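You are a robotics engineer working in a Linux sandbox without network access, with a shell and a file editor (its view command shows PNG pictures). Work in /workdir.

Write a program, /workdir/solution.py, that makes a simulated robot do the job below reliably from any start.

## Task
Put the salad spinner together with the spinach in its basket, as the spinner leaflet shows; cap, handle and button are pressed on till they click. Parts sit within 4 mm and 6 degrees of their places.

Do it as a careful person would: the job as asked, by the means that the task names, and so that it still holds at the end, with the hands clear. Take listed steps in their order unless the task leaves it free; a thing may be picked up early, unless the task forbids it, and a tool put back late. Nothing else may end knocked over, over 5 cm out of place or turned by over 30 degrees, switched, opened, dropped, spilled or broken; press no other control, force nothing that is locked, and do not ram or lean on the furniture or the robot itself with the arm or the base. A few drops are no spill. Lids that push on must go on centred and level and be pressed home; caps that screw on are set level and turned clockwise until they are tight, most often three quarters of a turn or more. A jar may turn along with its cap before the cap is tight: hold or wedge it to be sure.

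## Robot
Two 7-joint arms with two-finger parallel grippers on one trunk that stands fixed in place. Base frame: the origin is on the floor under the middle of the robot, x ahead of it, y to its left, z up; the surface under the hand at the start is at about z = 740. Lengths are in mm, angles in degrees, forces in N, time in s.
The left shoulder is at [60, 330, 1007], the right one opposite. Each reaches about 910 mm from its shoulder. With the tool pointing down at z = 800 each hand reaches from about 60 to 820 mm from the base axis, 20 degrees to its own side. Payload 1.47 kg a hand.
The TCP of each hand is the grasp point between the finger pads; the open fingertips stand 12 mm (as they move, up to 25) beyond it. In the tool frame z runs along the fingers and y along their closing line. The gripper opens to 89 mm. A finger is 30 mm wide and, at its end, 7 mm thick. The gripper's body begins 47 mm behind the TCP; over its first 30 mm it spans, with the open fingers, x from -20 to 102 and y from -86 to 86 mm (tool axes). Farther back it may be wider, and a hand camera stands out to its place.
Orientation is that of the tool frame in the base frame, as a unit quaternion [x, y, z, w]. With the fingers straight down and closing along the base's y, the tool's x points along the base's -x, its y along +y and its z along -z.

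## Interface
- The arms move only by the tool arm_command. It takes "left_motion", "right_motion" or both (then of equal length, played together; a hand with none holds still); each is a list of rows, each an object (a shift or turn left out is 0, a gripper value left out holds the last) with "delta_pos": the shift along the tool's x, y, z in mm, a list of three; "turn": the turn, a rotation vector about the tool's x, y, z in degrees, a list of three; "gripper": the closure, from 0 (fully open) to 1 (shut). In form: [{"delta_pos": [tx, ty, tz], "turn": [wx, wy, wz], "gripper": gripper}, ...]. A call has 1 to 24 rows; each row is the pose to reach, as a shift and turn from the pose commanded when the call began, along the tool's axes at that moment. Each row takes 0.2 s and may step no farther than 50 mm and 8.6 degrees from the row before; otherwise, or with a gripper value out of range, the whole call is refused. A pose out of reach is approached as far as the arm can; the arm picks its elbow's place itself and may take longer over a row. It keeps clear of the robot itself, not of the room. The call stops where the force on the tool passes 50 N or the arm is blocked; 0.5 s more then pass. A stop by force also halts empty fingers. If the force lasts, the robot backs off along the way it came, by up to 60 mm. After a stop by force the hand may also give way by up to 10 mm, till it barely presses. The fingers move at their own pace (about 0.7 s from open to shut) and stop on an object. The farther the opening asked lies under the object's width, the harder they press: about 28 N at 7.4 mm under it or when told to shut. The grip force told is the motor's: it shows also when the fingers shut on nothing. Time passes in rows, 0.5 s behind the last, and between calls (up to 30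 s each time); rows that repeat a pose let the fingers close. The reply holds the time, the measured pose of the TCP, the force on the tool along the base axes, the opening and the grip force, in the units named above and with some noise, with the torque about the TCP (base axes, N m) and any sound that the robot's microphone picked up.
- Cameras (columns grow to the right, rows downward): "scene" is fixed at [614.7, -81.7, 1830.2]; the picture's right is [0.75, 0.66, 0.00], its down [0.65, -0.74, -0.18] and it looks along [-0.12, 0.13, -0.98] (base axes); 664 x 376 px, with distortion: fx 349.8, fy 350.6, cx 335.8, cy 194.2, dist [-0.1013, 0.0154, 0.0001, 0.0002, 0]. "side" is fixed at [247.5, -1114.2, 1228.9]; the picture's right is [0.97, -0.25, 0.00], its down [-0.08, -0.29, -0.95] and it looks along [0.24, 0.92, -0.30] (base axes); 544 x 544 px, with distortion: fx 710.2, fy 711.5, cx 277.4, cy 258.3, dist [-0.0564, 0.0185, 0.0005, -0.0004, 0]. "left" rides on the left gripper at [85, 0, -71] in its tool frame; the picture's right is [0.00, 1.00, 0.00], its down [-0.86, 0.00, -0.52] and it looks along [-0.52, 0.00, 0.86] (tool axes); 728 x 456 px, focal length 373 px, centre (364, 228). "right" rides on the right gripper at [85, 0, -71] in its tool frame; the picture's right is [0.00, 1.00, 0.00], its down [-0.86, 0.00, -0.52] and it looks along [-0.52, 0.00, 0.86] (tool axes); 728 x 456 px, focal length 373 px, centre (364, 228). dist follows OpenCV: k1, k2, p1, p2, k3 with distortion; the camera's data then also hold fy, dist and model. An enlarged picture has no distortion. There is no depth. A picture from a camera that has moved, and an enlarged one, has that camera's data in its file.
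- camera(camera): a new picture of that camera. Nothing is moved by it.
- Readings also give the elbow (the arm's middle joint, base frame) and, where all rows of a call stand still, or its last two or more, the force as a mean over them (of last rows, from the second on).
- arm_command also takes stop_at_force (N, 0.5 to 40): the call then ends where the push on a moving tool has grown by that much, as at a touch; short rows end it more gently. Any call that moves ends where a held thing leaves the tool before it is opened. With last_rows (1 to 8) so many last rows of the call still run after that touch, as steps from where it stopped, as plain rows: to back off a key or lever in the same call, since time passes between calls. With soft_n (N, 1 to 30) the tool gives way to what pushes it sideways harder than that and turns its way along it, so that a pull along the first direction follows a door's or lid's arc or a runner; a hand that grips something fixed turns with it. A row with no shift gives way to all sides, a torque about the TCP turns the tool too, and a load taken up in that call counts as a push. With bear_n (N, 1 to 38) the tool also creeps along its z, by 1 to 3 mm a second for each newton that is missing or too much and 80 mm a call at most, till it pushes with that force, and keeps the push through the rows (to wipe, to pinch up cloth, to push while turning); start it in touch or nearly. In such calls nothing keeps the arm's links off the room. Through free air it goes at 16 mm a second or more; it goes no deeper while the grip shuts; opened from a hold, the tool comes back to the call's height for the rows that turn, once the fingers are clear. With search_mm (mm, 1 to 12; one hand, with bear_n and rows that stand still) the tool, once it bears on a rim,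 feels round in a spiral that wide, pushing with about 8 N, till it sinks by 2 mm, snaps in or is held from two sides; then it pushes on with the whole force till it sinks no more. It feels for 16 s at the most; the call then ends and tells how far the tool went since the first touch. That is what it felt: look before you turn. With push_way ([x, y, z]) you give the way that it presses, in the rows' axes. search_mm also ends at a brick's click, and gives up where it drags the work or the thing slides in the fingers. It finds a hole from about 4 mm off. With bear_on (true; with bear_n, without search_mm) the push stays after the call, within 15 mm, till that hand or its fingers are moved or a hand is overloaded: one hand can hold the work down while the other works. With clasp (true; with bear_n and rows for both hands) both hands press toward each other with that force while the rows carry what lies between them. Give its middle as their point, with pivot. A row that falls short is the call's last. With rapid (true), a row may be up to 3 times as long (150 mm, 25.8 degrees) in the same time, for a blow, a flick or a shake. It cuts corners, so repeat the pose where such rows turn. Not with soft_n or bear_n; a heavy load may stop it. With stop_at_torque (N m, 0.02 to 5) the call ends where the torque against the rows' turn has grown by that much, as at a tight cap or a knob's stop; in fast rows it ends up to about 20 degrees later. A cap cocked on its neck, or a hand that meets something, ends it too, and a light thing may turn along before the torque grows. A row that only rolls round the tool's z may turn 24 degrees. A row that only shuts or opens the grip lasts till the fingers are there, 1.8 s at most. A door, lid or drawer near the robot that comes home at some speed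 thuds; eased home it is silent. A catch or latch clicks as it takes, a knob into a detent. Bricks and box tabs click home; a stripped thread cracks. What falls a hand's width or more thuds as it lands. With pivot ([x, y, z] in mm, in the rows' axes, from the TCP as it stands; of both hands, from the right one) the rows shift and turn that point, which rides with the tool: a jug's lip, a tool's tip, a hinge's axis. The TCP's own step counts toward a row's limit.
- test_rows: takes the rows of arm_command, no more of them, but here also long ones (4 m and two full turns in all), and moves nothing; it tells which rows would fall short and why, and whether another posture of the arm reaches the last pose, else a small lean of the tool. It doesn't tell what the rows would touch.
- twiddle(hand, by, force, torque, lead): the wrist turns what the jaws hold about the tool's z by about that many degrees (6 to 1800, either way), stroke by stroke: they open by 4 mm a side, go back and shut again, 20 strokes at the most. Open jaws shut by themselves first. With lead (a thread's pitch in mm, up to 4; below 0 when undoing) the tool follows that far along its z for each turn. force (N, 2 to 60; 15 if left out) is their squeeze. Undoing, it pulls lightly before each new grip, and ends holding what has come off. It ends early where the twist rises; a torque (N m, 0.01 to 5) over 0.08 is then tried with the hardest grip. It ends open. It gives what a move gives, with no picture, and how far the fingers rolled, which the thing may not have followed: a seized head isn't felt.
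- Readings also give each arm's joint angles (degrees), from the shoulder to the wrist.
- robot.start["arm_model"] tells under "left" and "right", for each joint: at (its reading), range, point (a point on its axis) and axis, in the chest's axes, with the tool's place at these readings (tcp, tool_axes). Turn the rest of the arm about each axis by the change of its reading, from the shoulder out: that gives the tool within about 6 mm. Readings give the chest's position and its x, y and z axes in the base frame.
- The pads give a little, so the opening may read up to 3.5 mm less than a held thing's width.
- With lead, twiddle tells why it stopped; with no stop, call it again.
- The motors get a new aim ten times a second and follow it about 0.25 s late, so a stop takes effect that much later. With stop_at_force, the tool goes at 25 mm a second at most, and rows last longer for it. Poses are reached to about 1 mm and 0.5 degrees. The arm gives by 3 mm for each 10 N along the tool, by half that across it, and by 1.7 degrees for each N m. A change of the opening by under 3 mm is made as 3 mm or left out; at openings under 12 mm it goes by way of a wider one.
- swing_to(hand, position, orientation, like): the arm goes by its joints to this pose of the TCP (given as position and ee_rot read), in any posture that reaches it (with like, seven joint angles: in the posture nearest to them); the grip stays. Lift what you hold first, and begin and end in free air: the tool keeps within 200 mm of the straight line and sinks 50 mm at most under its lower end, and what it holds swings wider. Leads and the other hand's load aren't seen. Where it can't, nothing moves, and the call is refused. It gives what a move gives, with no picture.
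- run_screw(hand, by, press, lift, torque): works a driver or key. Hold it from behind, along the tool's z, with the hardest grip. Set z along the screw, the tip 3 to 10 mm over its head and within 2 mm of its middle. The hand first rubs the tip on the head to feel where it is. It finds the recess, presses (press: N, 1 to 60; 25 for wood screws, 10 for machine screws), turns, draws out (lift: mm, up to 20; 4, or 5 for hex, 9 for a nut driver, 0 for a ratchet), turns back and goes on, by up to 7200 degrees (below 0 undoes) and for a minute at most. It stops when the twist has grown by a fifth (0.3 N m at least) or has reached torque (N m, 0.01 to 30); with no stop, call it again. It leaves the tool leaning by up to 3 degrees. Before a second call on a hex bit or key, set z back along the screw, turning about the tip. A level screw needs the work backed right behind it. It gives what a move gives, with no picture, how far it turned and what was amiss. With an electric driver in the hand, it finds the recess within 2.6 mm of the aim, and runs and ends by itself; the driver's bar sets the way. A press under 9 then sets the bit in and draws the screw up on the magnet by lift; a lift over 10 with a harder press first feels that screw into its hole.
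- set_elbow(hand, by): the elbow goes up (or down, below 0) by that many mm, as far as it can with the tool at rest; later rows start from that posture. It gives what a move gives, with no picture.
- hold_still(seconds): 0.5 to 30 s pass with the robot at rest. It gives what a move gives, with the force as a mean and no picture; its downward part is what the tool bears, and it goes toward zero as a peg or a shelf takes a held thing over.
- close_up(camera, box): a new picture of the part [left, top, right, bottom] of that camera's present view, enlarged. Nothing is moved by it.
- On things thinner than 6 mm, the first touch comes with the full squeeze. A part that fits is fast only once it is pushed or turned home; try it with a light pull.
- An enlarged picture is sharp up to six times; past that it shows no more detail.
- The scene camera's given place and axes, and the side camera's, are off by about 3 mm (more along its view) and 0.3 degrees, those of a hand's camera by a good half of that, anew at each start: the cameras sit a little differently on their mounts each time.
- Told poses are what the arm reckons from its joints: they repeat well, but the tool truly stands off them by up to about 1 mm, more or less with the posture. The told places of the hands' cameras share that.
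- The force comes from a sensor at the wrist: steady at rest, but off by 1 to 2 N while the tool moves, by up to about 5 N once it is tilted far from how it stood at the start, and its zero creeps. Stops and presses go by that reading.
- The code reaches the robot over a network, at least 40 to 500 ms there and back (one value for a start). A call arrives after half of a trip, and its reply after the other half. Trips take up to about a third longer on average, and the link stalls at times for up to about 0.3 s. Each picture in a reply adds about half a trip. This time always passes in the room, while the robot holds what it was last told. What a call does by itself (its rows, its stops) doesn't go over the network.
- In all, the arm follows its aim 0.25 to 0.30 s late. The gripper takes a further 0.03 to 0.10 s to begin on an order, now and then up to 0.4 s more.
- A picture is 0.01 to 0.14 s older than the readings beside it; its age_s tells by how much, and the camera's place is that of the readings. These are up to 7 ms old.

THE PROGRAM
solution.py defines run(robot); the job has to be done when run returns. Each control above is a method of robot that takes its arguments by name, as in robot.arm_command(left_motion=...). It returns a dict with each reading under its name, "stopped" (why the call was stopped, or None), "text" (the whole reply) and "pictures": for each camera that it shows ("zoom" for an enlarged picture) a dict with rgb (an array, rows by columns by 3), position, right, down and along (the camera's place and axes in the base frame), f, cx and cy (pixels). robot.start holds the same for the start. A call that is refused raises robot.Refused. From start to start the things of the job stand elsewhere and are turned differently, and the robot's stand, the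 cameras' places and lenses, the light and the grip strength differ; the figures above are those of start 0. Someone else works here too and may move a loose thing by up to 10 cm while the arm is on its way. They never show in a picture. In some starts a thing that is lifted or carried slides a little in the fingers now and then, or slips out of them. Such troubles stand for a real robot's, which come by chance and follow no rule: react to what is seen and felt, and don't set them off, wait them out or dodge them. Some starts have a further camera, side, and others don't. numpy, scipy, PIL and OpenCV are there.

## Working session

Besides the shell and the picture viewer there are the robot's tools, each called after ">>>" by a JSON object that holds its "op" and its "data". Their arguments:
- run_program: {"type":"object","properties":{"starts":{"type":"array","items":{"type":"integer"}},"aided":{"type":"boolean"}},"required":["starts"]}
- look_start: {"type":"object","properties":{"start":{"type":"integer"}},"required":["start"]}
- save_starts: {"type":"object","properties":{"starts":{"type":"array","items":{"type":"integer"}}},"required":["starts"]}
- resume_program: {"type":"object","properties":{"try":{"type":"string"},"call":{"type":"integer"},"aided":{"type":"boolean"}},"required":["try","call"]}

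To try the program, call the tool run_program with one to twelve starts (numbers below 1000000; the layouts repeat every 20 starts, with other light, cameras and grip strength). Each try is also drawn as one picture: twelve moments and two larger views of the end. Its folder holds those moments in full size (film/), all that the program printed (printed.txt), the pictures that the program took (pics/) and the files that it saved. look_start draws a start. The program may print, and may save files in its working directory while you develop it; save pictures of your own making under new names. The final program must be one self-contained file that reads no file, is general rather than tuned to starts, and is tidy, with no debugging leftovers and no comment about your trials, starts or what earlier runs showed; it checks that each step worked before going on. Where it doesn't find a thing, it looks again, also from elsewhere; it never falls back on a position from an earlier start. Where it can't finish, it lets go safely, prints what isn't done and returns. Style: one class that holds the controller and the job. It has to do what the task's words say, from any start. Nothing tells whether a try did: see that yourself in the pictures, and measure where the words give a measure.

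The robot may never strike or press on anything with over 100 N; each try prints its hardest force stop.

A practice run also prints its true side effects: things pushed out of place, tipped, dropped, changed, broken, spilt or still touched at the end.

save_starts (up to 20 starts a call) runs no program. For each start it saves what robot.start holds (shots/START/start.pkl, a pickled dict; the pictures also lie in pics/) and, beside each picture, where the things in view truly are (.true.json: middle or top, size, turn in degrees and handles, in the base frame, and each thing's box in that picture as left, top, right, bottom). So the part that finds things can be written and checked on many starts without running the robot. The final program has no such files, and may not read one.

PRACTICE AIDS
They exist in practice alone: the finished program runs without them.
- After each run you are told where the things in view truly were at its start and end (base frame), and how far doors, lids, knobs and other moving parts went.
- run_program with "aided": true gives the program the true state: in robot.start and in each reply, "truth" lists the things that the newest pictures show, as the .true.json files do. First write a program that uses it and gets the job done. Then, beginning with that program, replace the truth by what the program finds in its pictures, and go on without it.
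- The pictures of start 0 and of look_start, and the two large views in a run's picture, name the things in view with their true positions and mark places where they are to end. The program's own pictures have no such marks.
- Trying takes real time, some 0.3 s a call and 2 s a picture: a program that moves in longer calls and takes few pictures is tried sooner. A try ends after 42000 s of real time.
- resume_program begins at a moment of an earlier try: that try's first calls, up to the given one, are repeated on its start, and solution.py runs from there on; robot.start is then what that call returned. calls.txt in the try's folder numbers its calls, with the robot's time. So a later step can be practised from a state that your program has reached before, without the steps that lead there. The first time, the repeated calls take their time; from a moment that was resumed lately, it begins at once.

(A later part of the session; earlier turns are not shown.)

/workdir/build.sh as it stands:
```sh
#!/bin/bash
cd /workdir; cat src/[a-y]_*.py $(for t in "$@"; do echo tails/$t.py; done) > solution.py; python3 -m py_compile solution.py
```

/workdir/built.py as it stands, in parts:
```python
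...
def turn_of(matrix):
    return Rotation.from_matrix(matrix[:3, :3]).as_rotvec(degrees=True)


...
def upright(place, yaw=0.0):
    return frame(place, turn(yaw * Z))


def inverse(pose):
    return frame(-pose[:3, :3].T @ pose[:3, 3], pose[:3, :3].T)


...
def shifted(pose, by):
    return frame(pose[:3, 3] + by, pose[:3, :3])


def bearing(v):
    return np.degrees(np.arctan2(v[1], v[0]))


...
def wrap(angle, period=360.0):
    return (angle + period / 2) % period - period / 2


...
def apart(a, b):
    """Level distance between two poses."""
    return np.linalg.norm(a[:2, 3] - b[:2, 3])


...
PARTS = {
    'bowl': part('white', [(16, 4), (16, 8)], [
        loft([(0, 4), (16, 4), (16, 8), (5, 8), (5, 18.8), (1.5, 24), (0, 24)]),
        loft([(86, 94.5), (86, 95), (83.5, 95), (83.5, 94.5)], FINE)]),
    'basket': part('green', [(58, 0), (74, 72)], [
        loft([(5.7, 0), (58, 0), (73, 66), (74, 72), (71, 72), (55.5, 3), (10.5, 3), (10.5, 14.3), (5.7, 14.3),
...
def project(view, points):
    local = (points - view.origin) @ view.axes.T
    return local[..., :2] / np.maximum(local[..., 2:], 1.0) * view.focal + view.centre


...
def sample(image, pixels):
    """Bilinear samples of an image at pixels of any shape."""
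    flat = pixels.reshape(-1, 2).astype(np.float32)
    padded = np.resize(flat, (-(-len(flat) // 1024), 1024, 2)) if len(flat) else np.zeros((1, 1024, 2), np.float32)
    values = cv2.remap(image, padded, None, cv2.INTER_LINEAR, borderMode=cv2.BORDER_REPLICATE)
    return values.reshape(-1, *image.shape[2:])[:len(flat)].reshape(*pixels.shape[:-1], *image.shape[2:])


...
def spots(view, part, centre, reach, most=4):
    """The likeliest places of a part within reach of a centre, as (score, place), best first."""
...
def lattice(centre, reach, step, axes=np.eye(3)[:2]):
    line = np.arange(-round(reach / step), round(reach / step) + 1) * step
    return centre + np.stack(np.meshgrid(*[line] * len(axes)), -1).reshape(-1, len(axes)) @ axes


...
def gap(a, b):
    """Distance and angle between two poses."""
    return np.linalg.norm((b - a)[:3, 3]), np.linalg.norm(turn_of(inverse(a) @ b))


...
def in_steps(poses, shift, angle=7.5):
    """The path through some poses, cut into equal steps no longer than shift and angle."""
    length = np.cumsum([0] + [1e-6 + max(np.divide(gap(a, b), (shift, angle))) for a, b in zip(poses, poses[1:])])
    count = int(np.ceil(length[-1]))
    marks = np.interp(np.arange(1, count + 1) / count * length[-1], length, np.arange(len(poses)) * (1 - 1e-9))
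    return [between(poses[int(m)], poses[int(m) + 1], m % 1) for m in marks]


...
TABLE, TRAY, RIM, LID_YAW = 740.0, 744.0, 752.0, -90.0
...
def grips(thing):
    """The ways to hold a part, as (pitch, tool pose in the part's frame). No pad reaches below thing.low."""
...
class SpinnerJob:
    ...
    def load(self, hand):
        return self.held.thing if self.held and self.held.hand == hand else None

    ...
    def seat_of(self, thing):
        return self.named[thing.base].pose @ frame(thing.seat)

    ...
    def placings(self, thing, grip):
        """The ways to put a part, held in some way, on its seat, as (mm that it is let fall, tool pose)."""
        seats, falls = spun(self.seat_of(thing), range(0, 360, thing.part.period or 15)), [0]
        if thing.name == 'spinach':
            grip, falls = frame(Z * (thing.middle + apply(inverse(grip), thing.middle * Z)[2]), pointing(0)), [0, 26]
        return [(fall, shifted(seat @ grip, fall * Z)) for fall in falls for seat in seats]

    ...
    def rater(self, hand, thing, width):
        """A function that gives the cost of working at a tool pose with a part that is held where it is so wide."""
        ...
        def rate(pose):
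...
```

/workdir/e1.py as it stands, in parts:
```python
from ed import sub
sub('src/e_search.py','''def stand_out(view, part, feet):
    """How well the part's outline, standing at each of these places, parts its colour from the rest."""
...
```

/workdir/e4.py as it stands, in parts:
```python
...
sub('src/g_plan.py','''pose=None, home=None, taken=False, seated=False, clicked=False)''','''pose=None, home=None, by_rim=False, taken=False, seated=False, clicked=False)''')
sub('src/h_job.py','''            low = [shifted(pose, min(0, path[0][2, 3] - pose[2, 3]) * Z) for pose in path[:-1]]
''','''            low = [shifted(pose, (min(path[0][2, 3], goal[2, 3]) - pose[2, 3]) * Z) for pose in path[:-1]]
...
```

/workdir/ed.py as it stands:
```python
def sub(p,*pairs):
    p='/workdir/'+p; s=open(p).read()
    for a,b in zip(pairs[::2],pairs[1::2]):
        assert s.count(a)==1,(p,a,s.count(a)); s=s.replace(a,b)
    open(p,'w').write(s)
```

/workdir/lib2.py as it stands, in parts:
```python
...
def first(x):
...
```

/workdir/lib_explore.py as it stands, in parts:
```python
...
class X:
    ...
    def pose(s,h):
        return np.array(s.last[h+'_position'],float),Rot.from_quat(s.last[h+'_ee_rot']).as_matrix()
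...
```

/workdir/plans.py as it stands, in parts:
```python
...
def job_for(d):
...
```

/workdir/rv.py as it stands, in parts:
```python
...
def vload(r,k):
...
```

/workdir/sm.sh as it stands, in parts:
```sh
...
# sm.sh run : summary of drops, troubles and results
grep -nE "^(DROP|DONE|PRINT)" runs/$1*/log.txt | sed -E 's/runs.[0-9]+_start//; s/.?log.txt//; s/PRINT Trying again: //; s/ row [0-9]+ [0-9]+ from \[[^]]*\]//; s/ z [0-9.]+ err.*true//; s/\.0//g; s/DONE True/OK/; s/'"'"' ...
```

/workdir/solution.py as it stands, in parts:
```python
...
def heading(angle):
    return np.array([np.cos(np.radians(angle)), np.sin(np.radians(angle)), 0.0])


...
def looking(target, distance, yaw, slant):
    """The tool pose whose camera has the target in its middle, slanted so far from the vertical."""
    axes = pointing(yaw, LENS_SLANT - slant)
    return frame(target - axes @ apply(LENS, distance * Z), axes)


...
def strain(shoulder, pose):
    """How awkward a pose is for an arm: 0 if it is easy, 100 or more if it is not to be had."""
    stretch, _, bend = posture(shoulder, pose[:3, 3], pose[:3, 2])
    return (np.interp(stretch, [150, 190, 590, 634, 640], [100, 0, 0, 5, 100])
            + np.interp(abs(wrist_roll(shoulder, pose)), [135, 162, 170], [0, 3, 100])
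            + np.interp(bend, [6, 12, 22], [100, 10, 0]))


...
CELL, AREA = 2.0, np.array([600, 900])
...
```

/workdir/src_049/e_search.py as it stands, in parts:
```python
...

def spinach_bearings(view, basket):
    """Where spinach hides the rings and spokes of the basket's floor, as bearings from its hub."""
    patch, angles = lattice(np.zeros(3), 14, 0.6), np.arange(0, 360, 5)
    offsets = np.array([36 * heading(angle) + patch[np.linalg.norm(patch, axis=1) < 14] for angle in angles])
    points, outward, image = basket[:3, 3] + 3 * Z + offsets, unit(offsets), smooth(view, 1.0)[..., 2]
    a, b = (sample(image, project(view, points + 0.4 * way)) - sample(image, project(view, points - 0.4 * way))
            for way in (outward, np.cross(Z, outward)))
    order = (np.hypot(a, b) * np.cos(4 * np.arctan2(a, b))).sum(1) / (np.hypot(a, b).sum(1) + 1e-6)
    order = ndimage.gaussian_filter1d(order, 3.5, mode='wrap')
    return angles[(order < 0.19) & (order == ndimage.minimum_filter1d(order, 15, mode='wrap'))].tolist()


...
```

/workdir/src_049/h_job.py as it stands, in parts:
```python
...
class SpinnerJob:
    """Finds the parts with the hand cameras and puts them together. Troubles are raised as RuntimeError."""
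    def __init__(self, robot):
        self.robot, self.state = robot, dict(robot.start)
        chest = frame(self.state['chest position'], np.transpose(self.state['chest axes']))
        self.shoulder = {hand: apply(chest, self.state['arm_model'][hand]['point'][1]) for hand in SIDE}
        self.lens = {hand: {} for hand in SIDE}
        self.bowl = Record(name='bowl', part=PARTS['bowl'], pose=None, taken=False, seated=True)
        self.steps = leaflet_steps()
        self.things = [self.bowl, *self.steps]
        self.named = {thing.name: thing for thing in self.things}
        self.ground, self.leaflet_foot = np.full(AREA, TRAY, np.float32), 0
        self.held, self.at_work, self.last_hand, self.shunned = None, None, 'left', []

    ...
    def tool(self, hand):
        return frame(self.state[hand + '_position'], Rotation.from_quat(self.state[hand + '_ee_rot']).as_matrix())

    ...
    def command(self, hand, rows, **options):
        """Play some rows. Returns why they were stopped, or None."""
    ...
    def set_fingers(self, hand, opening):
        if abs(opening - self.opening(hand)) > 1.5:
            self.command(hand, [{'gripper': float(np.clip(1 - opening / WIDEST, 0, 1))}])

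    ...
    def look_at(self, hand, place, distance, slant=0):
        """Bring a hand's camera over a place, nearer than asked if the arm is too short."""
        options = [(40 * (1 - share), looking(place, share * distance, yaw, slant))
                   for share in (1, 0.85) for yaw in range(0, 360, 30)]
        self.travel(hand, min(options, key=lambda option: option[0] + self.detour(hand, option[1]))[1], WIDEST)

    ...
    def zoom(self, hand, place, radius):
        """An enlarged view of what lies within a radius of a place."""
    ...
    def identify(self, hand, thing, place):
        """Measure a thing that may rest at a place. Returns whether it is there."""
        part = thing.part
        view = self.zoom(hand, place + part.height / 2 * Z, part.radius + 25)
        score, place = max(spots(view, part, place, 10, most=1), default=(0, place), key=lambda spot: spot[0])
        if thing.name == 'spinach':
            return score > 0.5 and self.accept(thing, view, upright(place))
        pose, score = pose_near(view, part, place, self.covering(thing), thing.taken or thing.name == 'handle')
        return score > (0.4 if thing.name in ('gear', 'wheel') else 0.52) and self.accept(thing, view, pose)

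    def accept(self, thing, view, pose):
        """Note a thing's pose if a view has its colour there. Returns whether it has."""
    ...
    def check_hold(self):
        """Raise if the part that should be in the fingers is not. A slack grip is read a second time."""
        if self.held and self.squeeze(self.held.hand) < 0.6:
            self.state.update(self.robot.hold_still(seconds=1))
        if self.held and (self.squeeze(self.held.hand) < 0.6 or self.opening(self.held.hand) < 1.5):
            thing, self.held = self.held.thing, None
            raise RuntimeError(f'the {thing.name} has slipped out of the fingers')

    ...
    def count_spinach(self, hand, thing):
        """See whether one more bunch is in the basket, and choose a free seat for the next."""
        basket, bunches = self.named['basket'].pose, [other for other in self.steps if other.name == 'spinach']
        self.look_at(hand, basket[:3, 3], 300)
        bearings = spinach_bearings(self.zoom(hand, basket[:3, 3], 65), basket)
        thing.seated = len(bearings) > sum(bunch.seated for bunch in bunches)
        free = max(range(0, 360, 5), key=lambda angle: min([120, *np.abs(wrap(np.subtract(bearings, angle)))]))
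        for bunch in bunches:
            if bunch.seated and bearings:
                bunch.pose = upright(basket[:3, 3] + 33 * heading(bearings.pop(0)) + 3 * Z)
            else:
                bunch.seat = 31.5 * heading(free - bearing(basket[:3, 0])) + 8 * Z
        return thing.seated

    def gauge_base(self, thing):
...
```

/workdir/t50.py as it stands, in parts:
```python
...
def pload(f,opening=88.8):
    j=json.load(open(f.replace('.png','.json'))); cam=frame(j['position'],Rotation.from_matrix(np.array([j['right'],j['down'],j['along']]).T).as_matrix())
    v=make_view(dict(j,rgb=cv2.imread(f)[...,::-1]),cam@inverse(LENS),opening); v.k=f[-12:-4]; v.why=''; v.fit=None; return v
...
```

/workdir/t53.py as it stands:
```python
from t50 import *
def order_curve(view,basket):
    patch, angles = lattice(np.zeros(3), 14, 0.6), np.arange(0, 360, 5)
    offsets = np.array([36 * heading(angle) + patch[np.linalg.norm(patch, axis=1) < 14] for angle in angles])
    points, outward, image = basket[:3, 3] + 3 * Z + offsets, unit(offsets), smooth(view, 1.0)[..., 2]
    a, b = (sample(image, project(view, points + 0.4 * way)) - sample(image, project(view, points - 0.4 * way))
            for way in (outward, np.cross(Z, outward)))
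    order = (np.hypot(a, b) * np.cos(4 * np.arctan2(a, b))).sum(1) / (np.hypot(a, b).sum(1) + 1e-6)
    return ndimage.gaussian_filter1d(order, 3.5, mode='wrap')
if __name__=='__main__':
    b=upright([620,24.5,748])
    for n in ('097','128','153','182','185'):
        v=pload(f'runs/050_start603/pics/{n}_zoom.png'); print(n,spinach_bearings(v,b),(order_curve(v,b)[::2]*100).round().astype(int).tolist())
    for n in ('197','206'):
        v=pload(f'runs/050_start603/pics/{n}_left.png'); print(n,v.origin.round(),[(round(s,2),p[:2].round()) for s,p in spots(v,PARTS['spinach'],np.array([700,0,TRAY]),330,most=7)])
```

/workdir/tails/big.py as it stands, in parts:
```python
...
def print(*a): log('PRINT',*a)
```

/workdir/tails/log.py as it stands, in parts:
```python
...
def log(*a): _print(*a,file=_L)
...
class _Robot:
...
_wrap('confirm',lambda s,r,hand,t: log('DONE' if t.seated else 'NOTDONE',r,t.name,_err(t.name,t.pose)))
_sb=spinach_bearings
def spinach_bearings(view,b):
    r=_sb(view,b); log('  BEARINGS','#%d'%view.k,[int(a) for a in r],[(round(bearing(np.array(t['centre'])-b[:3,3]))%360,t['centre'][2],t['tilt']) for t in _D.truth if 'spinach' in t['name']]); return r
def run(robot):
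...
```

```bash
cd /workdir && cat > t54.py <<'E'
from t53 import *
import re,collections
R=[]
for f in sorted(glob.glob('runs/0[2-4]*/log.txt')):
    r=f.split('/')[1]
    for l in open(f):
        m=re.match(r'  BEARINGS #(\d+) (\[[^\]]*\]) (.*)',l)
        if not m: continue
        try: v=vload(r,int(m[1]))
        except Exception as e: continue
        b=[p for n,p,s in v.poses if n=='basket'][0]
        T=[t for t in v.truth if 'spinach' in t['name'] and np.hypot(*(np.array(t['centre'])-b[:3,3])[:2])<60]
        o=order_curve(v,b); R.append((r,int(m[1]),o,[bearing(np.array(t['centre'])-b[:3,3])%360 for t in T],bool(v.truth)))
pickle.dump(R,open('orders.pkl','wb'))
L=collections.defaultdict(list); mins=[];free=[]
for r,k,o,T,aided in R:
    if not aided: continue
    s=o.argmax(); lab,n=ndimage.label(np.roll(o,-s)<0.19)
    for (sl,) in ndimage.find_objects(lab):
        a0,ln=(sl.start+s)*5,(sl.stop-sl.start)*5
        L[sum((t-a0)%360<ln for t in T)].append(ln)
    mins+=[o[int(round(t/5))%72] for t in T]
    free+=[min([o[i] for i in range(72) if all(abs(wrap(5*i-t))>55 for t in T)],default=1)]
print(len(R)); [print(k,len(v),sorted(collections.Counter(v).items())) for k,v in L.items()]
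print(np.percentile(mins,[0,50,95,100]),np.percentile(free,[0,5,50]))
E
python3 t54.py 2>&1 | tail; grep -n "def looking" -A10 src/*.py; grep -n "def smooth" -A8 src/*.py
```

```text
131
1 224 [(50, 2), (55, 2), (60, 11), (65, 21), (70, 33), (75, 55), (80, 34), (85, 35), (90, 8), (95, 13), (100, 6), (105, 2), (110, 1), (115, 1)]
2 9 [(195, 4), (200, 2), (205, 1), (210, 1), (215, 1)]
3 1 [(305, 1)]
[-0.09  0.    0.06  0.09] [0.11 0.17 0.3 ]
src/f_arm.py:17:def looking(target, distance, yaw, slant):
src/f_arm.py-18-    """The tool pose whose camera has the target in its middle, slanted so far from the vertical."""
src/f_arm.py-19-    axes = pointing(yaw, LENS_SLANT - slant)
src/f_arm.py-20-    return frame(target - axes @ apply(LENS, distance * Z), axes)
src/f_arm.py-21-
src/f_arm.py-22-
src/f_arm.py-23-def hand_boxes(opening):
src/f_arm.py-24-    """The half of a hand on the tool's +y side as boxes (low corner, high corner)."""
src/f_arm.py-25-    knuckle = 53 + 0.42 * opening
src/f_arm.py-26-    return np.vstack([finger_boxes(opening), [
src/f_arm.py-27-        [[-14, 0, -43], [14, knuckle - 11, -34]], [[-14, 0, -75], [14, knuckle, -43]],
src/d_vision.py:39:def smooth(view, blur):
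src/d_vision.py-40-    """The picture, blurred, on a scale that gives edges in the shade their due."""
src/d_vision.py-41-    return cv2.GaussianBlur(16 * np.sqrt(view.rgb + 8), (0, 0), blur)
src/d_vision.py-42-
src/d_vision.py-43-
src/d_vision.py-44-def tensor(view, blur):
src/d_vision.py-45-    """Products of the colour gradients: xx, xy, yy."""
src/d_vision.py-46-    blur = 1.25 ** round(np.log(max(blur, 1.0)) / np.log(1.25))
src/d_vision.py-47-    if blur not in view.cache:
```

```bash
cd /workdir && cat > t55.py <<'E'
from t53 import *
import re,collections
def crinkle(view,place):
    patch=lattice(np.zeros(3),13,0.7); points=place+38*Z+patch
    scale=np.linalg.norm(project(view,points[1])-project(view,points[0]))/0.7
    g=np.log(view.rgb.mean(2)+15); px=project(view,points[np.linalg.norm(patch,axis=1)<13])
    d=np.abs(sample(cv2.GaussianBlur(g,(0,0),0.4*scale)-cv2.GaussianBlur(g,(0,0),1.0*scale),px))
    return np.percentile(d,[25,40,50])*1000
T=[];F=[]
for f in sorted(glob.glob('runs/0[2-4]*/log.txt')):
    r=f.split('/')[1]
    for l in open(f):
        m=re.match(r'  SPOTS identify spinach #(\d+) 10 (\S+)@(\S+),(\S+) z \S+ err \[([^\]]*)\]',l)
        if not m: continue
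        e=np.hypot(*np.array(m[5].split(),float)[:2])
        try: v=vload(r,int(m[1]))
        except Exception as x: continue
        c=crinkle(v,np.array([float(m[3]),float(m[4]),TRAY]))
        (T if e<15 else F).append((float(m[2]),*c.round(),r,m[1]))
print(len(T),'score',np.percentile([t[0] for t in T],[0,1,5,50]))
for i in (1,2,3): print(np.percentile([t[i] for t in T],[0,1,5,50]))
print(sorted(T)[:6]); print(len(F),sorted(F)[::-1][:12])
for n,p in (('198',[817,-21]),('207',[825,-9])):
    v=pload(f'runs/050_start603/pics/{n}_zoom.png'); s,q=spots(v,PARTS['spinach'],np.array([*p,TRAY]),10,most=1)[0]; print(n,s,q,crinkle(v,q))
E
python3 t55.py 2>&1 | sed 's/np.float[0-9]*//g' | tail -12
```

```text
329 score [0.2  0.2  0.58 0.93]
[ 2.  2. 17. 29.]
[ 3.  3. 30. 50.]
[ 4.  4. 39. 65.]
[(0.2, (2.0), (3.0), (4.0), '034_start1', '33'), (0.2, (2.0), (3.0), (4.0), '034_start1', '48'), (0.2, (2.0), (3.0), (4.0), '034_start1', '63'), (0.2, (2.0), (3.0), (4.0), '034_start1', '78'), (0.21, (2.0), (3.0), (4.0), '034_start1', '38'), (0.21, (2.0), (3.0), (4.0), '034_start1', '43')]
38 [(0.61, (20.0), (39.0), (58.0), '020_start3', '58'), (0.59, (23.0), (54.0), (81.0), '025_start5', '10'), (0.58, (16.0), (37.0), (64.0), '038_start225', '10'), (0.56, (28.0), (57.0), (85.0), '035_start14', '10'), (0.54, (20.0), (38.0), (56.0), '020_start3', '56'), (0.52, (24.0), (49.0), (71.0), '020_start3', '54'), (0.5, (20.0), (46.0), (70.0), '035_start18', '10'), (0.47, (27.0), (49.0), (71.0), '020_start3', '48'), (0.47, (4.0), (13.0), (29.0), '034_start7', '100'), (0.46, (17.0), (41.0), (67.0), '037_start214', '9'), (0.46, (16.0), (37.0), (55.0), '020_start3', '49'), (0.45, (21.0), (47.0), (69.0), '036_start214', '9')]
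198 0.6193217754364013 [817.04 -21.88 744.  ] [2.84 4.89 6.82]
207 0.5719659805297852 [825.39 -10.02 744.  ] [2.79 5.05 6.79]
```

```bash
cd /workdir && cat > t56.py <<'E'
from t53 import *
import collections
R=[r for r in pickle.load(open('orders.pkl','rb')) if r[4]]
b=upright([620,24.5,748])
for n,T in (('097',[275]),('128',[275,38]),('153',[275,40]),('182',[275,17,82]),('185',[275,17,82])):
    R.append(('603',int(n),order_curve(pload(f'runs/050_start603/pics/{n}_zoom.png'),b),T,True))
for th in (0.1,0.13,0.19):
    H=collections.defaultdict(list); D=collections.defaultdict(list); prev=None
    for r,k,o,T,_ in R:
        h=int((o<th).sum()*5); H[len(T)].append(h)
        if prev and prev[0]==r: D[len(T)-prev[1]].append(h-prev[2])
        prev=(r,len(T),h)
    print(th,{k:(len(v),min(v),int(np.median(v)),max(v)) for k,v in sorted(H.items())},'diff',{k:(len(v),min(v),max(v)) for k,v in sorted(D.items())})
# template fit
A=np.arange(0,360,5)
def fitn(o,w,p,sep=60):
    dip=np.exp(-(np.abs(wrap(A[:,None]-A))/w)**p); best=[]
    import itertools
    for n in range(4):
        C=[c for c in itertools.combinations(range(0,72,2),n) if all(abs(wrap(5*(a-b)))>=sep for a,b in itertools.combinations(c,2))]
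        M=np.clip(1-dip[np.array(C,int).reshape(len(C),n)].sum(1),0,1)
        g=np.clip(M@o/(M*M).sum(1),0.25,1); e=((M*g[:,None]-o)**2).mean(1); i=e.argmin(); best.append((e[i]**.5,[5*c for c in C[i]]))
    return best
for w,p in ((40,2),(42,2.5),(45,2.5),(42,3)):
    rat=[]
    for r,k,o,T,_ in R:
        B=fitn(o,w,p); e=[b[0] for b in B]; rat.append((min(x for i,x in enumerate(e) if i!=len(T))/e[len(T)],r,k,len(T)))
    rat.sort(); print(w,p,[(round(float(a),2),*b) for a,*b in rat[:5]],[round(float(x[0]),2) for x in rat if x[1]=='603'])
E
python3 t56.py
```

```text
0.1 {1: (55, 30, 55, 75), 2: (42, 60, 115, 170), 3: (39, 130, 180, 225)} diff {0: (18, -20, 10), 1: (78, 15, 100)}
0.13 {1: (55, 40, 60, 85), 2: (42, 80, 130, 180), 3: (39, 155, 200, 265)} diff {0: (18, -25, 15), 1: (78, 35, 120)}
0.19 {1: (55, 55, 75, 110), 2: (42, 110, 155, 195), 3: (39, 195, 245, 305)} diff {0: (18, -25, 15), 1: (78, 45, 130)}
40 2 [(0.42, '035_start18', 51, 2), (0.42, '034_start7', 69, 2), (0.49, '034_start7', 106, 2), (0.57, '035_start18', 42, 1), (0.61, '023_start0', 36, 2)] [1.18, 2.04, 2.07, 3.41, 4.11]
42 2.5 [(0.44, '034_start7', 69, 2), (0.52, '035_start18', 51, 2), (0.59, '034_start7', 106, 2), (0.64, '035_start18', 42, 1), (0.66, '023_start0', 36, 2)] [1.46, 2.37, 2.52, 4.24, 4.94]
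45 2.5 [(0.44, '034_start7', 69, 2), (0.65, '034_start7', 106, 2), (0.67, '035_start18', 51, 2), (0.69, '035_start18', 42, 1), (0.74, '026_start3', 32, 2)] [1.93, 2.63, 2.66, 4.22, 4.4]
42 3 [(0.49, '034_start7', 69, 2), (0.58, '035_start18', 51, 2), (0.66, '023_start0', 36, 2), (0.68, '034_start7', 106, 2), (0.68, '035_start18', 42, 1)] [1.51, 2.44, 2.6, 3.8, 3.99]
```

```bash
cd /workdir && python3 - <<'E'
from ed import sub
sub('src/e_search.py','''def spinach_bearings(view, basket):
    """Where spinach hides the rings and spokes of the basket's floor, as bearings from its hub."""''','''def crinkled(view, place):
    """Whether the top of what rests at a place is crinkled like spinach, and not plain like print."""
    patch = project(view, lattice(place + 38 * Z, 10, 1))
    scale, light = np.linalg.norm(patch[1] - patch[0]), np.log(view.rgb.mean(2) + 15)
    detail = cv2.GaussianBlur(light, (0, 0), 0.4 * scale) - cv2.GaussianBlur(light, (0, 0), scale)
    return np.median(np.abs(sample(detail, patch))) > 0.017


def hidden_floor(view, basket):
    """The bearings from its hub at which spinach hides the rings and spokes of the basket's floor, surest first."""''',
'''    return angles[(order < 0.19) & (order == ndimage.minimum_filter1d(order, 15, mode='wrap'))].tolist()
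''','''    return angles[order.argsort()][:np.sum(order < 0.19)]
''')
sub('src/h_job.py',"return score > 0.5 and self.accept(thing, view, upright(place))","return score > 0.5 and crinkled(view, place) and self.accept(thing, view, upright(place))",
'''        """See whether one more bunch is in the basket, and choose a free seat for the next."""
        basket, bunches = self.named['basket'].pose, [other for other in self.steps if other.name == 'spinach']
        self.look_at(hand, basket[:3, 3], 300)
        bearings = spinach_bearings(self.zoom(hand, basket[:3, 3], 65), basket)
        thing.seated = len(bearings) > sum(bunch.seated for bunch in bunches)
        free = max(range(0, 360, 5), key=lambda angle: min([120, *np.abs(wrap(np.subtract(bearings, angle)))]))
        for bunch in bunches:
            if bunch.seated and bearings:
                bunch.pose = upright(basket[:3, 3] + 33 * heading(bearings.pop(0)) + 3 * Z)
            else:
                bunch.seat = 31.5 * heading(free - bearing(basket[:3, 0])) + 8 * Z
        return thing.seated
''','''        """See whether one more bunch hides the basket's floor, and choose a free seat for the next."""
        basket, bunches = self.named['basket'].pose, [other for other in self.steps if other.name == 'spinach']
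        self.look_at(hand, basket[:3, 3], 300)
        hidden, filled = hidden_floor(self.zoom(hand, basket[:3, 3], 65), basket), []
        if len(hidden) > self.floor_hidden + 6:
            thing.seated, self.floor_hidden = True, len(hidden)
        for bunch in bunches:
            if not bunch.seated:
                free = max(range(0, 360, 5), key=lambda angle: min([120, *np.abs(wrap(np.subtract(filled, angle)))]))
                bunch.seat = 31.5 * heading(free - bearing(basket[:3, 0])) + 8 * Z
            elif len(hidden):
                filled.append(hidden[0])
                bunch.pose = upright(basket[:3, 3] + 33 * heading(hidden[0]) + 3 * Z)
                hidden = hidden[np.abs(wrap(hidden - hidden[0])) >= 60]
        return thing.seated
''',
'''        self.ground, self.leaflet_foot = np.full(AREA, TRAY, np.float32), 0
''','''        self.ground, self.leaflet_foot, self.floor_hidden = np.full(AREA, TRAY, np.float32), 0, 0
''',
'''        """Bring a hand's camera over a place, nearer than asked if the arm is too short."""
        options = [(40 * (1 - share), looking(place, share * distance, yaw, slant))
                   for share in (1, 0.85) for yaw in range(0, 360, 30)]
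''','''        """Bring a hand's camera over a place; nearer or more aslant than asked if the arm is too short."""
        options = [(cost, looking(place, share * distance, yaw, slant + more))
                   for cost, share, more in ((0, 1, 0), (6, 0.85, 0), (90, 1, 25)) for yaw in range(0, 360, 30)]
''')
s=open('tails/log.py').read()
s=s.replace("_sb=spinach_bearings\ndef spinach_bearings(view,b):","_sb=hidden_floor\ndef hidden_floor(view,b):").replace("[int(a) for a in r],","[len(r),*r[:1].tolist()],")
open('tails/log.py','w').write(s)
E
./build.sh; awk 'length>120' solution.py | wc -l; head -12 dev.py
cat > t57.py <<'E'
from t53 import *
import re
def val(view,place):
    patch = project(view, lattice(place + 38 * Z, 10, 1))
    scale, light = np.linalg.norm(patch[1] - patch[0]), np.log(view.rgb.mean(2) + 15)
    detail = cv2.GaussianBlur(light, (0, 0), 0.4 * scale) - cv2.GaussianBlur(light, (0, 0), scale)
    return round(float(np.median(np.abs(sample(detail, patch)))),3),round(float(scale),1)
T=[]
for f in sorted(glob.glob('runs/0[2-4]*/log.txt')):
    r=f.split('/')[1]
    for l in open(f):
        m=re.match(r'  SPOTS identify spinach #(\d+) 10 (\S+)@(\S+),(\S+) z \S+ err \[([^\]]*)\]',l)
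        if not m or float(m[2])<0.5: continue
        try: v=vload(r,int(m[1]))
        except Exception as x: continue
        p=np.array([float(m[3]),float(m[4]),TRAY]); T.append((*val(v,p),bool(crinkled(v,p)),r,m[1]))
T.sort(); print(len(T),T[:8])
for n,p in (('198',[817,-22]),('207',[825,-10])):
    v=pload(f'runs/050_start603/pics/{n}_zoom.png'); print(n,val(v,np.array([*p,TRAY])),crinkled(v,np.array([*p,TRAY])))
b=upright([620,24.5,748])
for n in ('097','128','153','182','185'):
    h=hidden_floor(pload(f'runs/050_start603/pics/{n}_zoom.png'),b); k=len(h); f=[]
    while len(h): f.append(int(h[0])); h=h[np.abs(wrap(h-h[0]))>=60]
    print(n,k,f)
sh=np.array([60,330,1007.])
for place in ([825,-10,TRAY],[760,0,TRAY],[830,440,TRAY],[643,-60,748]):
    print(place,[round(min(strain(sh,looking(np.array(place,float),s*400,y,m)) for y in range(0,360,30))) for s,m in ((1,0),(.85,0),(1,25))])
E
python3 t57.py
```

```text
0
import glob,pickle,json,sys
_src=''.join(open(f).read() for f in sorted(glob.glob('/workdir/src/[a-y]_*.py')))
exec(compile(_src,'/workdir/built.py','exec'))
open('/workdir/built.py','w').write(_src)
np.set_printoptions(precision=2,suppress=True,linewidth=200)
def load(f): return make_view(pickle.load(open(f,'rb')))
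def overlay(view,items,others=(),gamma=0.8,s=1):
    im=(255*(view.rgb/255)**gamma).astype(np.uint8)[:,:,::-1].copy()
    if s!=1: im=cv2.resize(im,None,fx=s,fy=s,interpolation=cv2.INTER_CUBIC)
    for shape,pose in items:
        P,_=contour(view,shape,pose,others)
        for q in (project(view,apply(pose,P))+0.5)*s-0.5: cv2.circle(im,(int(round(q[0]*8)),int(round(q[1]*8))),5,(255,0,255),-1,cv2.LINE_AA,3)
322 [(0.029, 5.3, True, '034_start1', '114'), (0.035, 5.3, True, '036_start214', '39'), (0.037, 5.3, True, '034_start1', '88'), (0.037, 5.3, True, '037_start214', '38'), (0.039, 4.5, True, '034_start7', '63'), (0.04, 5.3, True, '028_start2', '9'), (0.04, 5.3, True, '036_start202', '9'), (0.041, 5.3, True, '025_start5', '43')]
198 (0.006, 5.3) False
207 (0.007, 5.3) False
097 14 [275]
128 28 [275, 35]
153 30 [40, 275]
182 39 [30, 90, 275]
185 42 [30, 90, 275]
[825, -10, 744.0] [100, 4, 100]
[760, 0, 744.0] [0, 0, 100]
[830, 440, 744.0] [0, 0, 100]
[643, -60, 748] [0, 0, 6]
```

```bash
cd /workdir && python3 - <<'E'
from dev import *
sh=np.array([60,330,1007.])
for place in ([825,-10,TRAY],[860,-30,TRAY],[760,0,TRAY],[830,440,TRAY],[880,560,TRAY],[643,-60,748]):
    print(place,[round(min(strain(sh,p)+strain(sh,shifted(p,35*Z)) for y in range(0,360,30) for p in [looking(np.array(place,float),s*400,y,m)])) for s,m in ((1,0),(.85,0),(1,-10),(1,-15),(1,-20),(1,-25))])
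for place in ([643,-60,748],[643,36,748],[642,-23,748],[609,-67,748]):
  for s_ in (1,-1):
    sh=np.array([60,330*s_,1007.])
    print(place,s_,[round(min(strain(sh,p)+strain(sh,shifted(p,35*Z)) for y in range(0,360,30) for p in [looking(np.array(place,float),d,y,m)])) for d,m in ((300,0),(330,18),(330,-8),(323,10),(205,15))])
E
```

```text
[825, -10, 744.0] [200, 30, 0, 0, 0, 0]
[860, -30, 744.0] [200, 200, 2, 0, 0, 0]
[760, 0, 744.0] [1, 0, 0, 0, 0, 0]
[830, 440, 744.0] [1, 0, 0, 0, 0, 0]
[880, 560, 744.0] [200, 200, 0, 0, 4, 0]
[643, -60, 748] [0, 0, 0, 0, 0, 0]
[643, -60, 748] 1 [0, 132, 0, 0, 0]
[643, -60, 748] -1 [0, 0, 0, 0, 0]
[643, 36, 748] 1 [0, 1, 0, 0, 0]
[643, 36, 748] -1 [0, 21, 0, 0, 0]
[642, -23, 748] 1 [0, 7, 0, 0, 0]
[642, -23, 748] -1 [0, 2, 0, 0, 0]
[609, -67, 748] 1 [0, 7, 0, 0, 0]
[609, -67, 748] -1 [0, 0, 0, 0, 0]
```

```bash
cd /workdir && sed -i 's/(90, 1, 25))/(12, 1, -15))/' src/h_job.py && cat > tails/close.py <<'E'

# ---- development: bunches set side by side, one dropped on the way; ends after the disc
_count=SpinnerJob.count_spinach
def _close(self,hand,t):
    r=_count(self,hand,t); B=[b for b in self.steps if b.name=='spinach']; k=self.named['basket'].pose
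    done=[b for b in B if b.seated]
    for b in B:
        if done and not b.seated: b.seat=36*heading(bearing((done[0].pose-k)[:3,3])*0+_D.first+72*len(done)-bearing(k[:3,0]))+8*Z
    return r
def _count2(self,hand,t):
    if not hasattr(_D,'first'): _D.first=bearing(self.named['basket'].pose[:3,0])
    return _close(self,hand,t)
SpinnerJob.count_spinach=_count2
_follow=SpinnerJob.follow
def follow(self,hand,path,pace,**o):
    t=self.load(hand)
    if t is self.steps[3] and pace==25 and not hasattr(t,'dropped') and gap(self.tool(hand),path[-1])[0]>100:
        t.dropped=True
        path=in_steps([self.tool(hand),*path],pace)[:24]
        k=next(i for i,p in enumerate(path) if apart(p,self.bowl.pose)<160 or i==len(path)-1)
        rows=[{'delta_pos':s[:3,3].tolist(),'turn':turn_of(s).tolist()} for s in [inverse(self.tool(hand))@p for p in path[:k+1]]]
        self.command(hand,rows); self.set_fingers(hand,60); self.robot.hold_still(seconds=2); log('DROP spinach'); self.check_hold()
    return _follow(self,hand,path,pace,**o)
SpinnerJob.follow=follow
_steps=leaflet_steps
def run(robot):
    _D.job=j=SpinnerJob(_Robot(robot)); _a=j.assemble
    j.assemble=lambda t: _a(t) if t.name in('basket','spinach','disc') else None
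    try: j.run()
    except Exception: print(traceback.format_exc()[-900:])
E
./build.sh log close
```

```text
(no output)
```

>>> {"op": "run_program", "data": {"starts": [603,618,617], "aided": true}}

```text
start 603: the program ran to its end; ended at 342 s after 176 calls; force stops 0; side effects: none; picture: runs/051_start603/film.png
truly, at the start (base frame, mm): spinner bowl middle [620.0, 25.0, 788.0], turned -95.0 degrees; spinner basket middle [651.0, 256.0, 780.0], turned -85.0 degrees; bunch of fresh spinach middle [681.0, 406.0, 764.0], turned -85.0 degrees; bunch of fresh spinach middle [615.0, 381.0, 764.0], turned -25.0 degrees; bunch of fresh spinach middle [528.0, 210.0, 764.0], turned 118.0 degrees; drive disc middle [509.0, 349.0, 765.0], turned -85.0 degrees; spinner lid middle [651.0, -198.0, 760.0], turned -90.0 degrees; small gear middle [587.0, -338.0, 752.0], turned -128.0 degrees; crank wheel middle [491.0, -133.0, 757.0], turned -120.0 degrees; axle cap middle [633.0, -340.0, 751.0], turned -90.0 degrees; crank handle middle [532.0, -249.0, 755.0], turned -153.0 degrees; brake button middle [681.0, -348.0, 759.0], turned 99.0 degrees; grey tray middle [598.0, -240.0, 745.0], turned -90.0 degrees; grey tray middle [581.0, 303.0, 745.0], turned -85.0 degrees
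truly, at the end (base frame, mm): spinner bowl middle [620.0, 25.0, 788.0], turned -95.0 degrees; spinner basket middle [620.0, 25.0, 784.0], turned -83.0 degrees; bunch of fresh spinach middle [637.0, 58.0, 772.0], turned 73.0 degrees; bunch of fresh spinach middle [656.0, 19.0, 771.0], turned -66.0 degrees; bunch of fresh spinach middle [628.0, -9.0, 771.0], turned 96.0 degrees; drive disc middle [619.0, 25.0, 835.0], turned -90.0 degrees; spinner lid middle [651.0, -198.0, 760.0], turned -90.0 degrees; small gear middle [587.0, -338.0, 752.0], turned -128.0 degrees; crank wheel middle [491.0, -133.0, 757.0], turned -120.0 degrees; axle cap middle [633.0, -340.0, 751.0], turned -90.0 degrees; crank handle middle [532.0, -249.0, 755.0], turned -153.0 degrees; brake button middle [681.0, -348.0, 759.0], turned 99.0 degrees; grey tray middle [598.0, -240.0, 745.0], turned -90.0 degrees; grey tray middle [581.0, 302.0, 745.0], turned -85.0 degrees; spinner leaflet middle [878.0, 135.0, 873.0], turned -86.0 degrees
Trying again: the spinach has slipped out of the fingers.
The salad spinner is together.

start 618: the program ran to its end; ended at 654 s after 331 calls; force stops 0; side effects: none; picture: runs/051_start618/film.png
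truly, at the start (base frame, mm): spinner bowl middle [609.0, -67.0, 788.0], turned 6.0 degrees; spinner basket middle [714.0, 148.0, 780.0], turned -90.0 degrees; bunch of fresh spinach middle [822.0, 353.0, 760.0], turned -165.0 degrees; bunch of fresh spinach middle [756.0, 292.0, 764.0], turned -69.0 degrees; bunch of fresh spinach middle [553.0, 110.0, 764.0], turned 30.0 degrees; drive disc middle [580.0, 252.0, 765.0], turned -90.0 degrees; spinner lid middle [701.0, -298.0, 760.0], turned -90.0 degrees; small gear middle [753.0, -440.0, 752.0], turned -90.0 degrees; crank wheel middle [528.0, -243.0, 757.0], turned -112.0 degrees; axle cap middle [639.0, -459.0, 751.0], turned -17.0 degrees; crank handle middle [522.0, -330.0, 755.0], turned 145.0 degrees; brake button middle [701.0, -426.0, 759.0], turned 49.0 degrees; grey tray middle [648.0, -340.0, 745.0], turned -90.0 degrees
truly, at the end (base frame, mm): spinner bowl middle [609.0, -67.0, 788.0], turned 6.0 degrees; spinner basket middle [608.0, -66.0, 784.0], turned -90.0 degrees; bunch of fresh spinach middle [822.0, 353.0, 760.0], turned -165.0 degrees; bunch of fresh spinach middle [715.0, 149.0, 764.0], turned 35.0 degrees; bunch of fresh spinach middle [608.0, -97.0, 771.0], turned 15.0 degrees; drive disc middle [580.0, 252.0, 765.0], turned -90.0 degrees; spinner lid middle [701.0, -298.0, 760.0], turned -90.0 degrees; small gear middle [753.0, -440.0, 752.0], turned -90.0 degrees; crank wheel middle [528.0, -243.0, 757.0], turned -112.0 degrees; axle cap middle [639.0, -459.0, 751.0], turned -17.0 degrees; crank handle middle [522.0, -330.0, 755.0], turned 145.0 degrees; brake button middle [701.0, -426.0, 759.0], turned 49.0 degrees; grey tray middle [648.0, 200.0, 745.0], turned -90.0 degrees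; grey tray middle [648.0, -340.0, 745.0], turned -90.0 degrees
Trying again: the spinach must first be set down in a better pose.
Trying again: the spinach must first be set down in a better pose.
Trying again: the spinach must first be set down in a better pose.
Trying again: the spinach must first be set down in a better pose.
Trying again: the spinach must first be set down in a better pose.
Trying again: the spinach must first be set down in a better pose.
Trying again: the spinach must first be set down in a better pose.
Trying again: the spinach must first be set down in a better pose.
Trying again: the spinach must first be set down in a better pose.
Trying again: the spinach must first be set down in a better pose.
Trying again: the spinach must first be set down in a better pose.
Stopped because the spinach must first be set down in a better pose. Not yet in place: spinach, spinach, disc, lid, gear, wheel, cap, handle, button

start 617: the program ran to its end; ended at 327 s after 190 calls; force stops 0; side effects: none; picture: runs/051_start617/film.png
truly, at the start (base frame, mm): spinner bowl middle [429.0, 81.0, 788.0], turned -75.0 degrees; spinner basket middle [564.0, 298.0, 780.0], turned -90.0 degrees; bunch of fresh spinach middle [675.0, 489.0, 760.0], turned -160.0 degrees; bunch of fresh spinach middle [577.0, 474.0, 764.0], turned -142.0 degrees; bunch of fresh spinach middle [403.0, 260.0, 764.0], turned 30.0 degrees; drive disc middle [430.0, 402.0, 765.0], turned -90.0 degrees; spinner lid middle [535.0, -152.0, 760.0], turned -91.0 degrees; small gear middle [584.0, -295.0, 752.0], turned -91.0 degrees; crank wheel middle [383.0, -112.0, 757.0], turned -51.0 degrees; axle cap middle [529.0, -273.0, 751.0], turned -122.0 degrees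; crank handle middle [345.0, -187.0, 755.0], turned 66.0 degrees; brake button middle [458.0, -273.0, 759.0], turned -116.0 degrees; grey tray middle [498.0, 350.0, 745.0], turned -90.0 degrees; grey tray middle [481.0, -193.0, 745.0], turned -91.0 degrees
truly, at the end (base frame, mm): spinner bowl middle [429.0, 81.0, 788.0], turned -75.0 degrees; spinner basket middle [429.0, 81.0, 784.0], turned -90.0 degrees; bunch of fresh spinach middle [452.0, 110.0, 770.0], turned 140.0 degrees; bunch of fresh spinach middle [429.0, 49.0, 771.0], turned 170.0 degrees; bunch of fresh spinach middle [464.0, 70.0, 771.0], turned 31.0 degrees; drive disc middle [430.0, 80.0, 835.0], turned -90.0 degrees; spinner lid middle [535.0, -152.0, 760.0], turned -91.0 degrees; small gear middle [584.0, -295.0, 752.0], turned -91.0 degrees; crank wheel middle [383.0, -112.0, 757.0], turned -51.0 degrees; axle cap middle [529.0, -273.0, 751.0], turned -122.0 degrees; crank handle middle [345.0, -187.0, 755.0], turned 66.0 degrees; brake button middle [458.0, -273.0, 759.0], turned -116.0 degrees; grey tray middle [481.0, -193.0, 745.0], turned -91.0 degrees; grey tray middle [498.0, 350.0, 745.0], turned -90.0 degrees
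Trying again: the spinach is no longer where it was.
Trying again: the spinach has slipped out of the fingers.
The salad spinner is together.
```

```bash
cd /workdir && grep -E "DROP|DONE|PRINT|BEARINGS" runs/051*/log.txt | sed -E 's/runs.051_start//; s/.log.txt//; s/ z [0-9.]+ err.*true//' | cut -c1-150
```

```text
603:DONE True basket [620.0, 25.0, 784.0]
603:  BEARINGS #28 [14, 270] [(81, 764.0, 0), (91, 764.0, 0), (269, 771.0, 0)]
603:DONE True spinach [620.0, -8.0, 771.0]
603:  BEARINGS #33 [27, 290] [(81, 764.0, 0), (342, 771.0, 0), (269, 771.0, 0)]
603:DONE True spinach [655.0, 14.0, 771.0]
603:DROP spinach
603:PRINT Trying again: the spinach has slipped out of the fingers.
603:  BEARINGS #41 [40, 350] [(64, 771.0, 72), (350, 771.0, 0), (282, 771.0, 0)]
603:DONE True spinach [628.0, -9.0, 771.0]
603:DONE True disc [619.0, 25.0, 835.0]
603:PRINT The salad spinner is together.
617:DONE True basket [429.0, 81.0, 784.0]
617:PRINT Trying again: the spinach is no longer where it was.
617:  BEARINGS #31 [15, 280] [(59, 760.0, 0), (270, 771.0, 0), (99, 764.0, 0)]
617:DONE True spinach [430.0, 50.0, 771.0]
617:  BEARINGS #36 [28, 310] [(59, 760.0, 0), (268, 771.0, 0), (344, 771.0, 0)]
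617:DONE True spinach [429.0, 49.0, 771.0]
617:DROP spinach
617:PRINT Trying again: the spinach has slipped out of the fingers.
617:  BEARINGS #44 [39, 305] [(53, 770.0, 90), (268, 771.0, 0), (342, 771.0, 0)]
617:DONE True spinach [429.0, 49.0, 771.0]
617:DONE True disc [430.0, 80.0, 835.0]
617:PRINT The salad spinner is together.
618:DONE True basket [608.0, -66.0, 784.0]
618:  BEARINGS #32 [12, 275] [(63, 760.0, 0), (68, 764.0, 0), (269, 771.0, 0)]
618:DONE True spinach [608.0, -97.0, 771.0]
618:PRINT Trying again: the spinach must first be set down in a better pose.
618:PRINT Trying again: the spinach must first be set down in a better pose.
618:PRINT Trying again: the spinach must first be set down in a better pose.
618:PRINT Trying again: the spinach must first be set down in a better pose.
618:PRINT Trying again: the spinach must first be set down in a better pose.
618:PRINT Trying again: the spinach must first be set down in a better pose.
618:PRINT Trying again: the spinach must first be set down in a better pose.
618:PRINT Trying again: the spinach must first be set down in a better pose.
618:PRINT Trying again: the spinach must first be set down in a better pose.
618:PRINT Trying again: the spinach must first be set down in a better pose.
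618:PRINT Trying again: the spinach must first be set down in a better pose.
618:PRINT Stopped because the spinach must first be set down in a better pose. Not yet in place: spinach, spinach, disc, lid, gear, wheel, cap, handle
```

```bash
cd /workdir; cat plans.py | head -40
```

```text
# offline: plan every part on every layout from the truth
import sys,glob,pickle,json,time
from dev import *
class R: pass
def job_for(d):
    r=R(); r.start=pickle.load(open(d+'/start.pkl','rb')); j=SpinnerJob(r); T={}
    for f in glob.glob(d+'/pics/*.true.json')+glob.glob(d+'/*.true.json'):
        q=json.load(open(f)); q=q if isinstance(q,list) else q.get('things',q)
        for t in q: T[t['name'],tuple(t['centre'])]=t
    T=list(T.values())
    b=[t for t in T if t['name'].endswith('bowl')][0]; j.bowl.pose=upright([*b['centre'][:2],TABLE],-90)
    for s in j.steps:
        c=[t for t in T if t['name'].endswith(s.name)]
        if not c: continue
        t=c[0]; T.remove(t); p=np.array([*t['centre'][:2],TRAY])
        s.pose=resting(s.part,p,turn(t['yaw']*7*Z)@turn(84*Y)) if s.name=='handle' else upright(p,t['yaw'])
        s.home=p
    j.fence()
    return j
if __name__=='__main__':
  for d in sorted(glob.glob('shots/*'))[int(sys.argv[1]):int(sys.argv[2])]:
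    j=job_for(d); out=[]; k=0; t0=time.time()
    for s in j.steps:
        if s.name=='spinach': s.seat=31.5*heading(120*k)+8*Z; k+=1
        if s.pose is not None:
            hand='left' if s.name in('basket','spinach','disc') else 'right'
            try:
                h=j.plan(hand,s); g=h.grip; rate=j.rater(hand,s,s.width)
                out.append('%s%s %.0f/%.0f+%.0f'%(s.name[:3],'' if h.tries else ' RIGHTING',180-lean(s.pose@g),rate(s.pose@g),min(f+rate(p) for f,p in j.placings(s,g))))
            except RuntimeError: out.append(s.name+' FAIL')
        s.pose=j.seat_of(s); s.seated=True
    print(d[6:],j.bowl.pose[:2,3],*out,'%.0fs'%(time.time()-t0),flush=True)
```

```bash
cd /workdir && cat > t58.py <<'E'
from plans import *
for n in sys.argv[1:]:
    j=job_for('shots/'+n); b=j.steps[0]; b.pose=j.seat_of(b); b.seated=True; S=j.steps[1:4]; s=S[2]
    grip=next(g for p,g in grips(s) if p==0); out=[]
    for others in ((120,240),(90,270),(75,285)):
        row=[]
        for a in range(0,360,30):
            for q,o in zip(S,others): q.pose=upright(b.pose[:3,3]+33*heading(a+o)+3*Z); q.seated=True
            s.seat=31.5*heading(a+90)+8*Z; rate=j.rater('left',s,s.width)
            row.append(int(min(f+rate(p) for f,p in j.placings(s,grip))))
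        out.append(row)
    print(n,j.bowl.pose[:2,3],*out,flush=True)
E
python3 t58.py 18 4 5 7 8
```

```text
18 [609. -67.] [104, 14, 13, 4, 12, 12, 4, 12, 13, 7, 104, 104] [104, 30, 28, 27, 27, 27, 27, 27, 29, 30, 104, 104] [104, 30, 28, 27, 27, 27, 27, 27, 29, 30, 104, 104]
4 [642. -23.] [104, 15, 13, 4, 12, 12, 4, 12, 13, 7, 104, 154] [104, 30, 29, 27, 27, 27, 27, 27, 29, 30, 104, 154] [104, 30, 29, 27, 27, 27, 27, 27, 29, 30, 104, 154]
5 [643.  36.] [5, 12, 12, 4, 12, 12, 4, 12, 12, 4, 13, 14] [29, 27, 27, 27, 27, 27, 27, 27, 27, 27, 28, 29] [29, 27, 27, 27, 27, 27, 27, 27, 27, 27, 28, 29]
7 [407. -25.] [4, 12, 12, 4, 12, 12, 4, 12, 12, 4, 12, 12] [27, 27, 27, 27, 27, 27, 27, 27, 27, 27, 27, 27] [27, 27, 27, 27, 27, 27, 27, 27, 27, 27, 27, 27]
8 [565. 113.] [4, 12, 12, 4, 12, 12, 4, 12, 12, 4, 12, 12] [27, 27, 27, 27, 27, 27, 27, 27, 27, 27, 27, 27] [27, 27, 27, 27, 27, 27, 27, 27, 27, 27, 27, 27]
```

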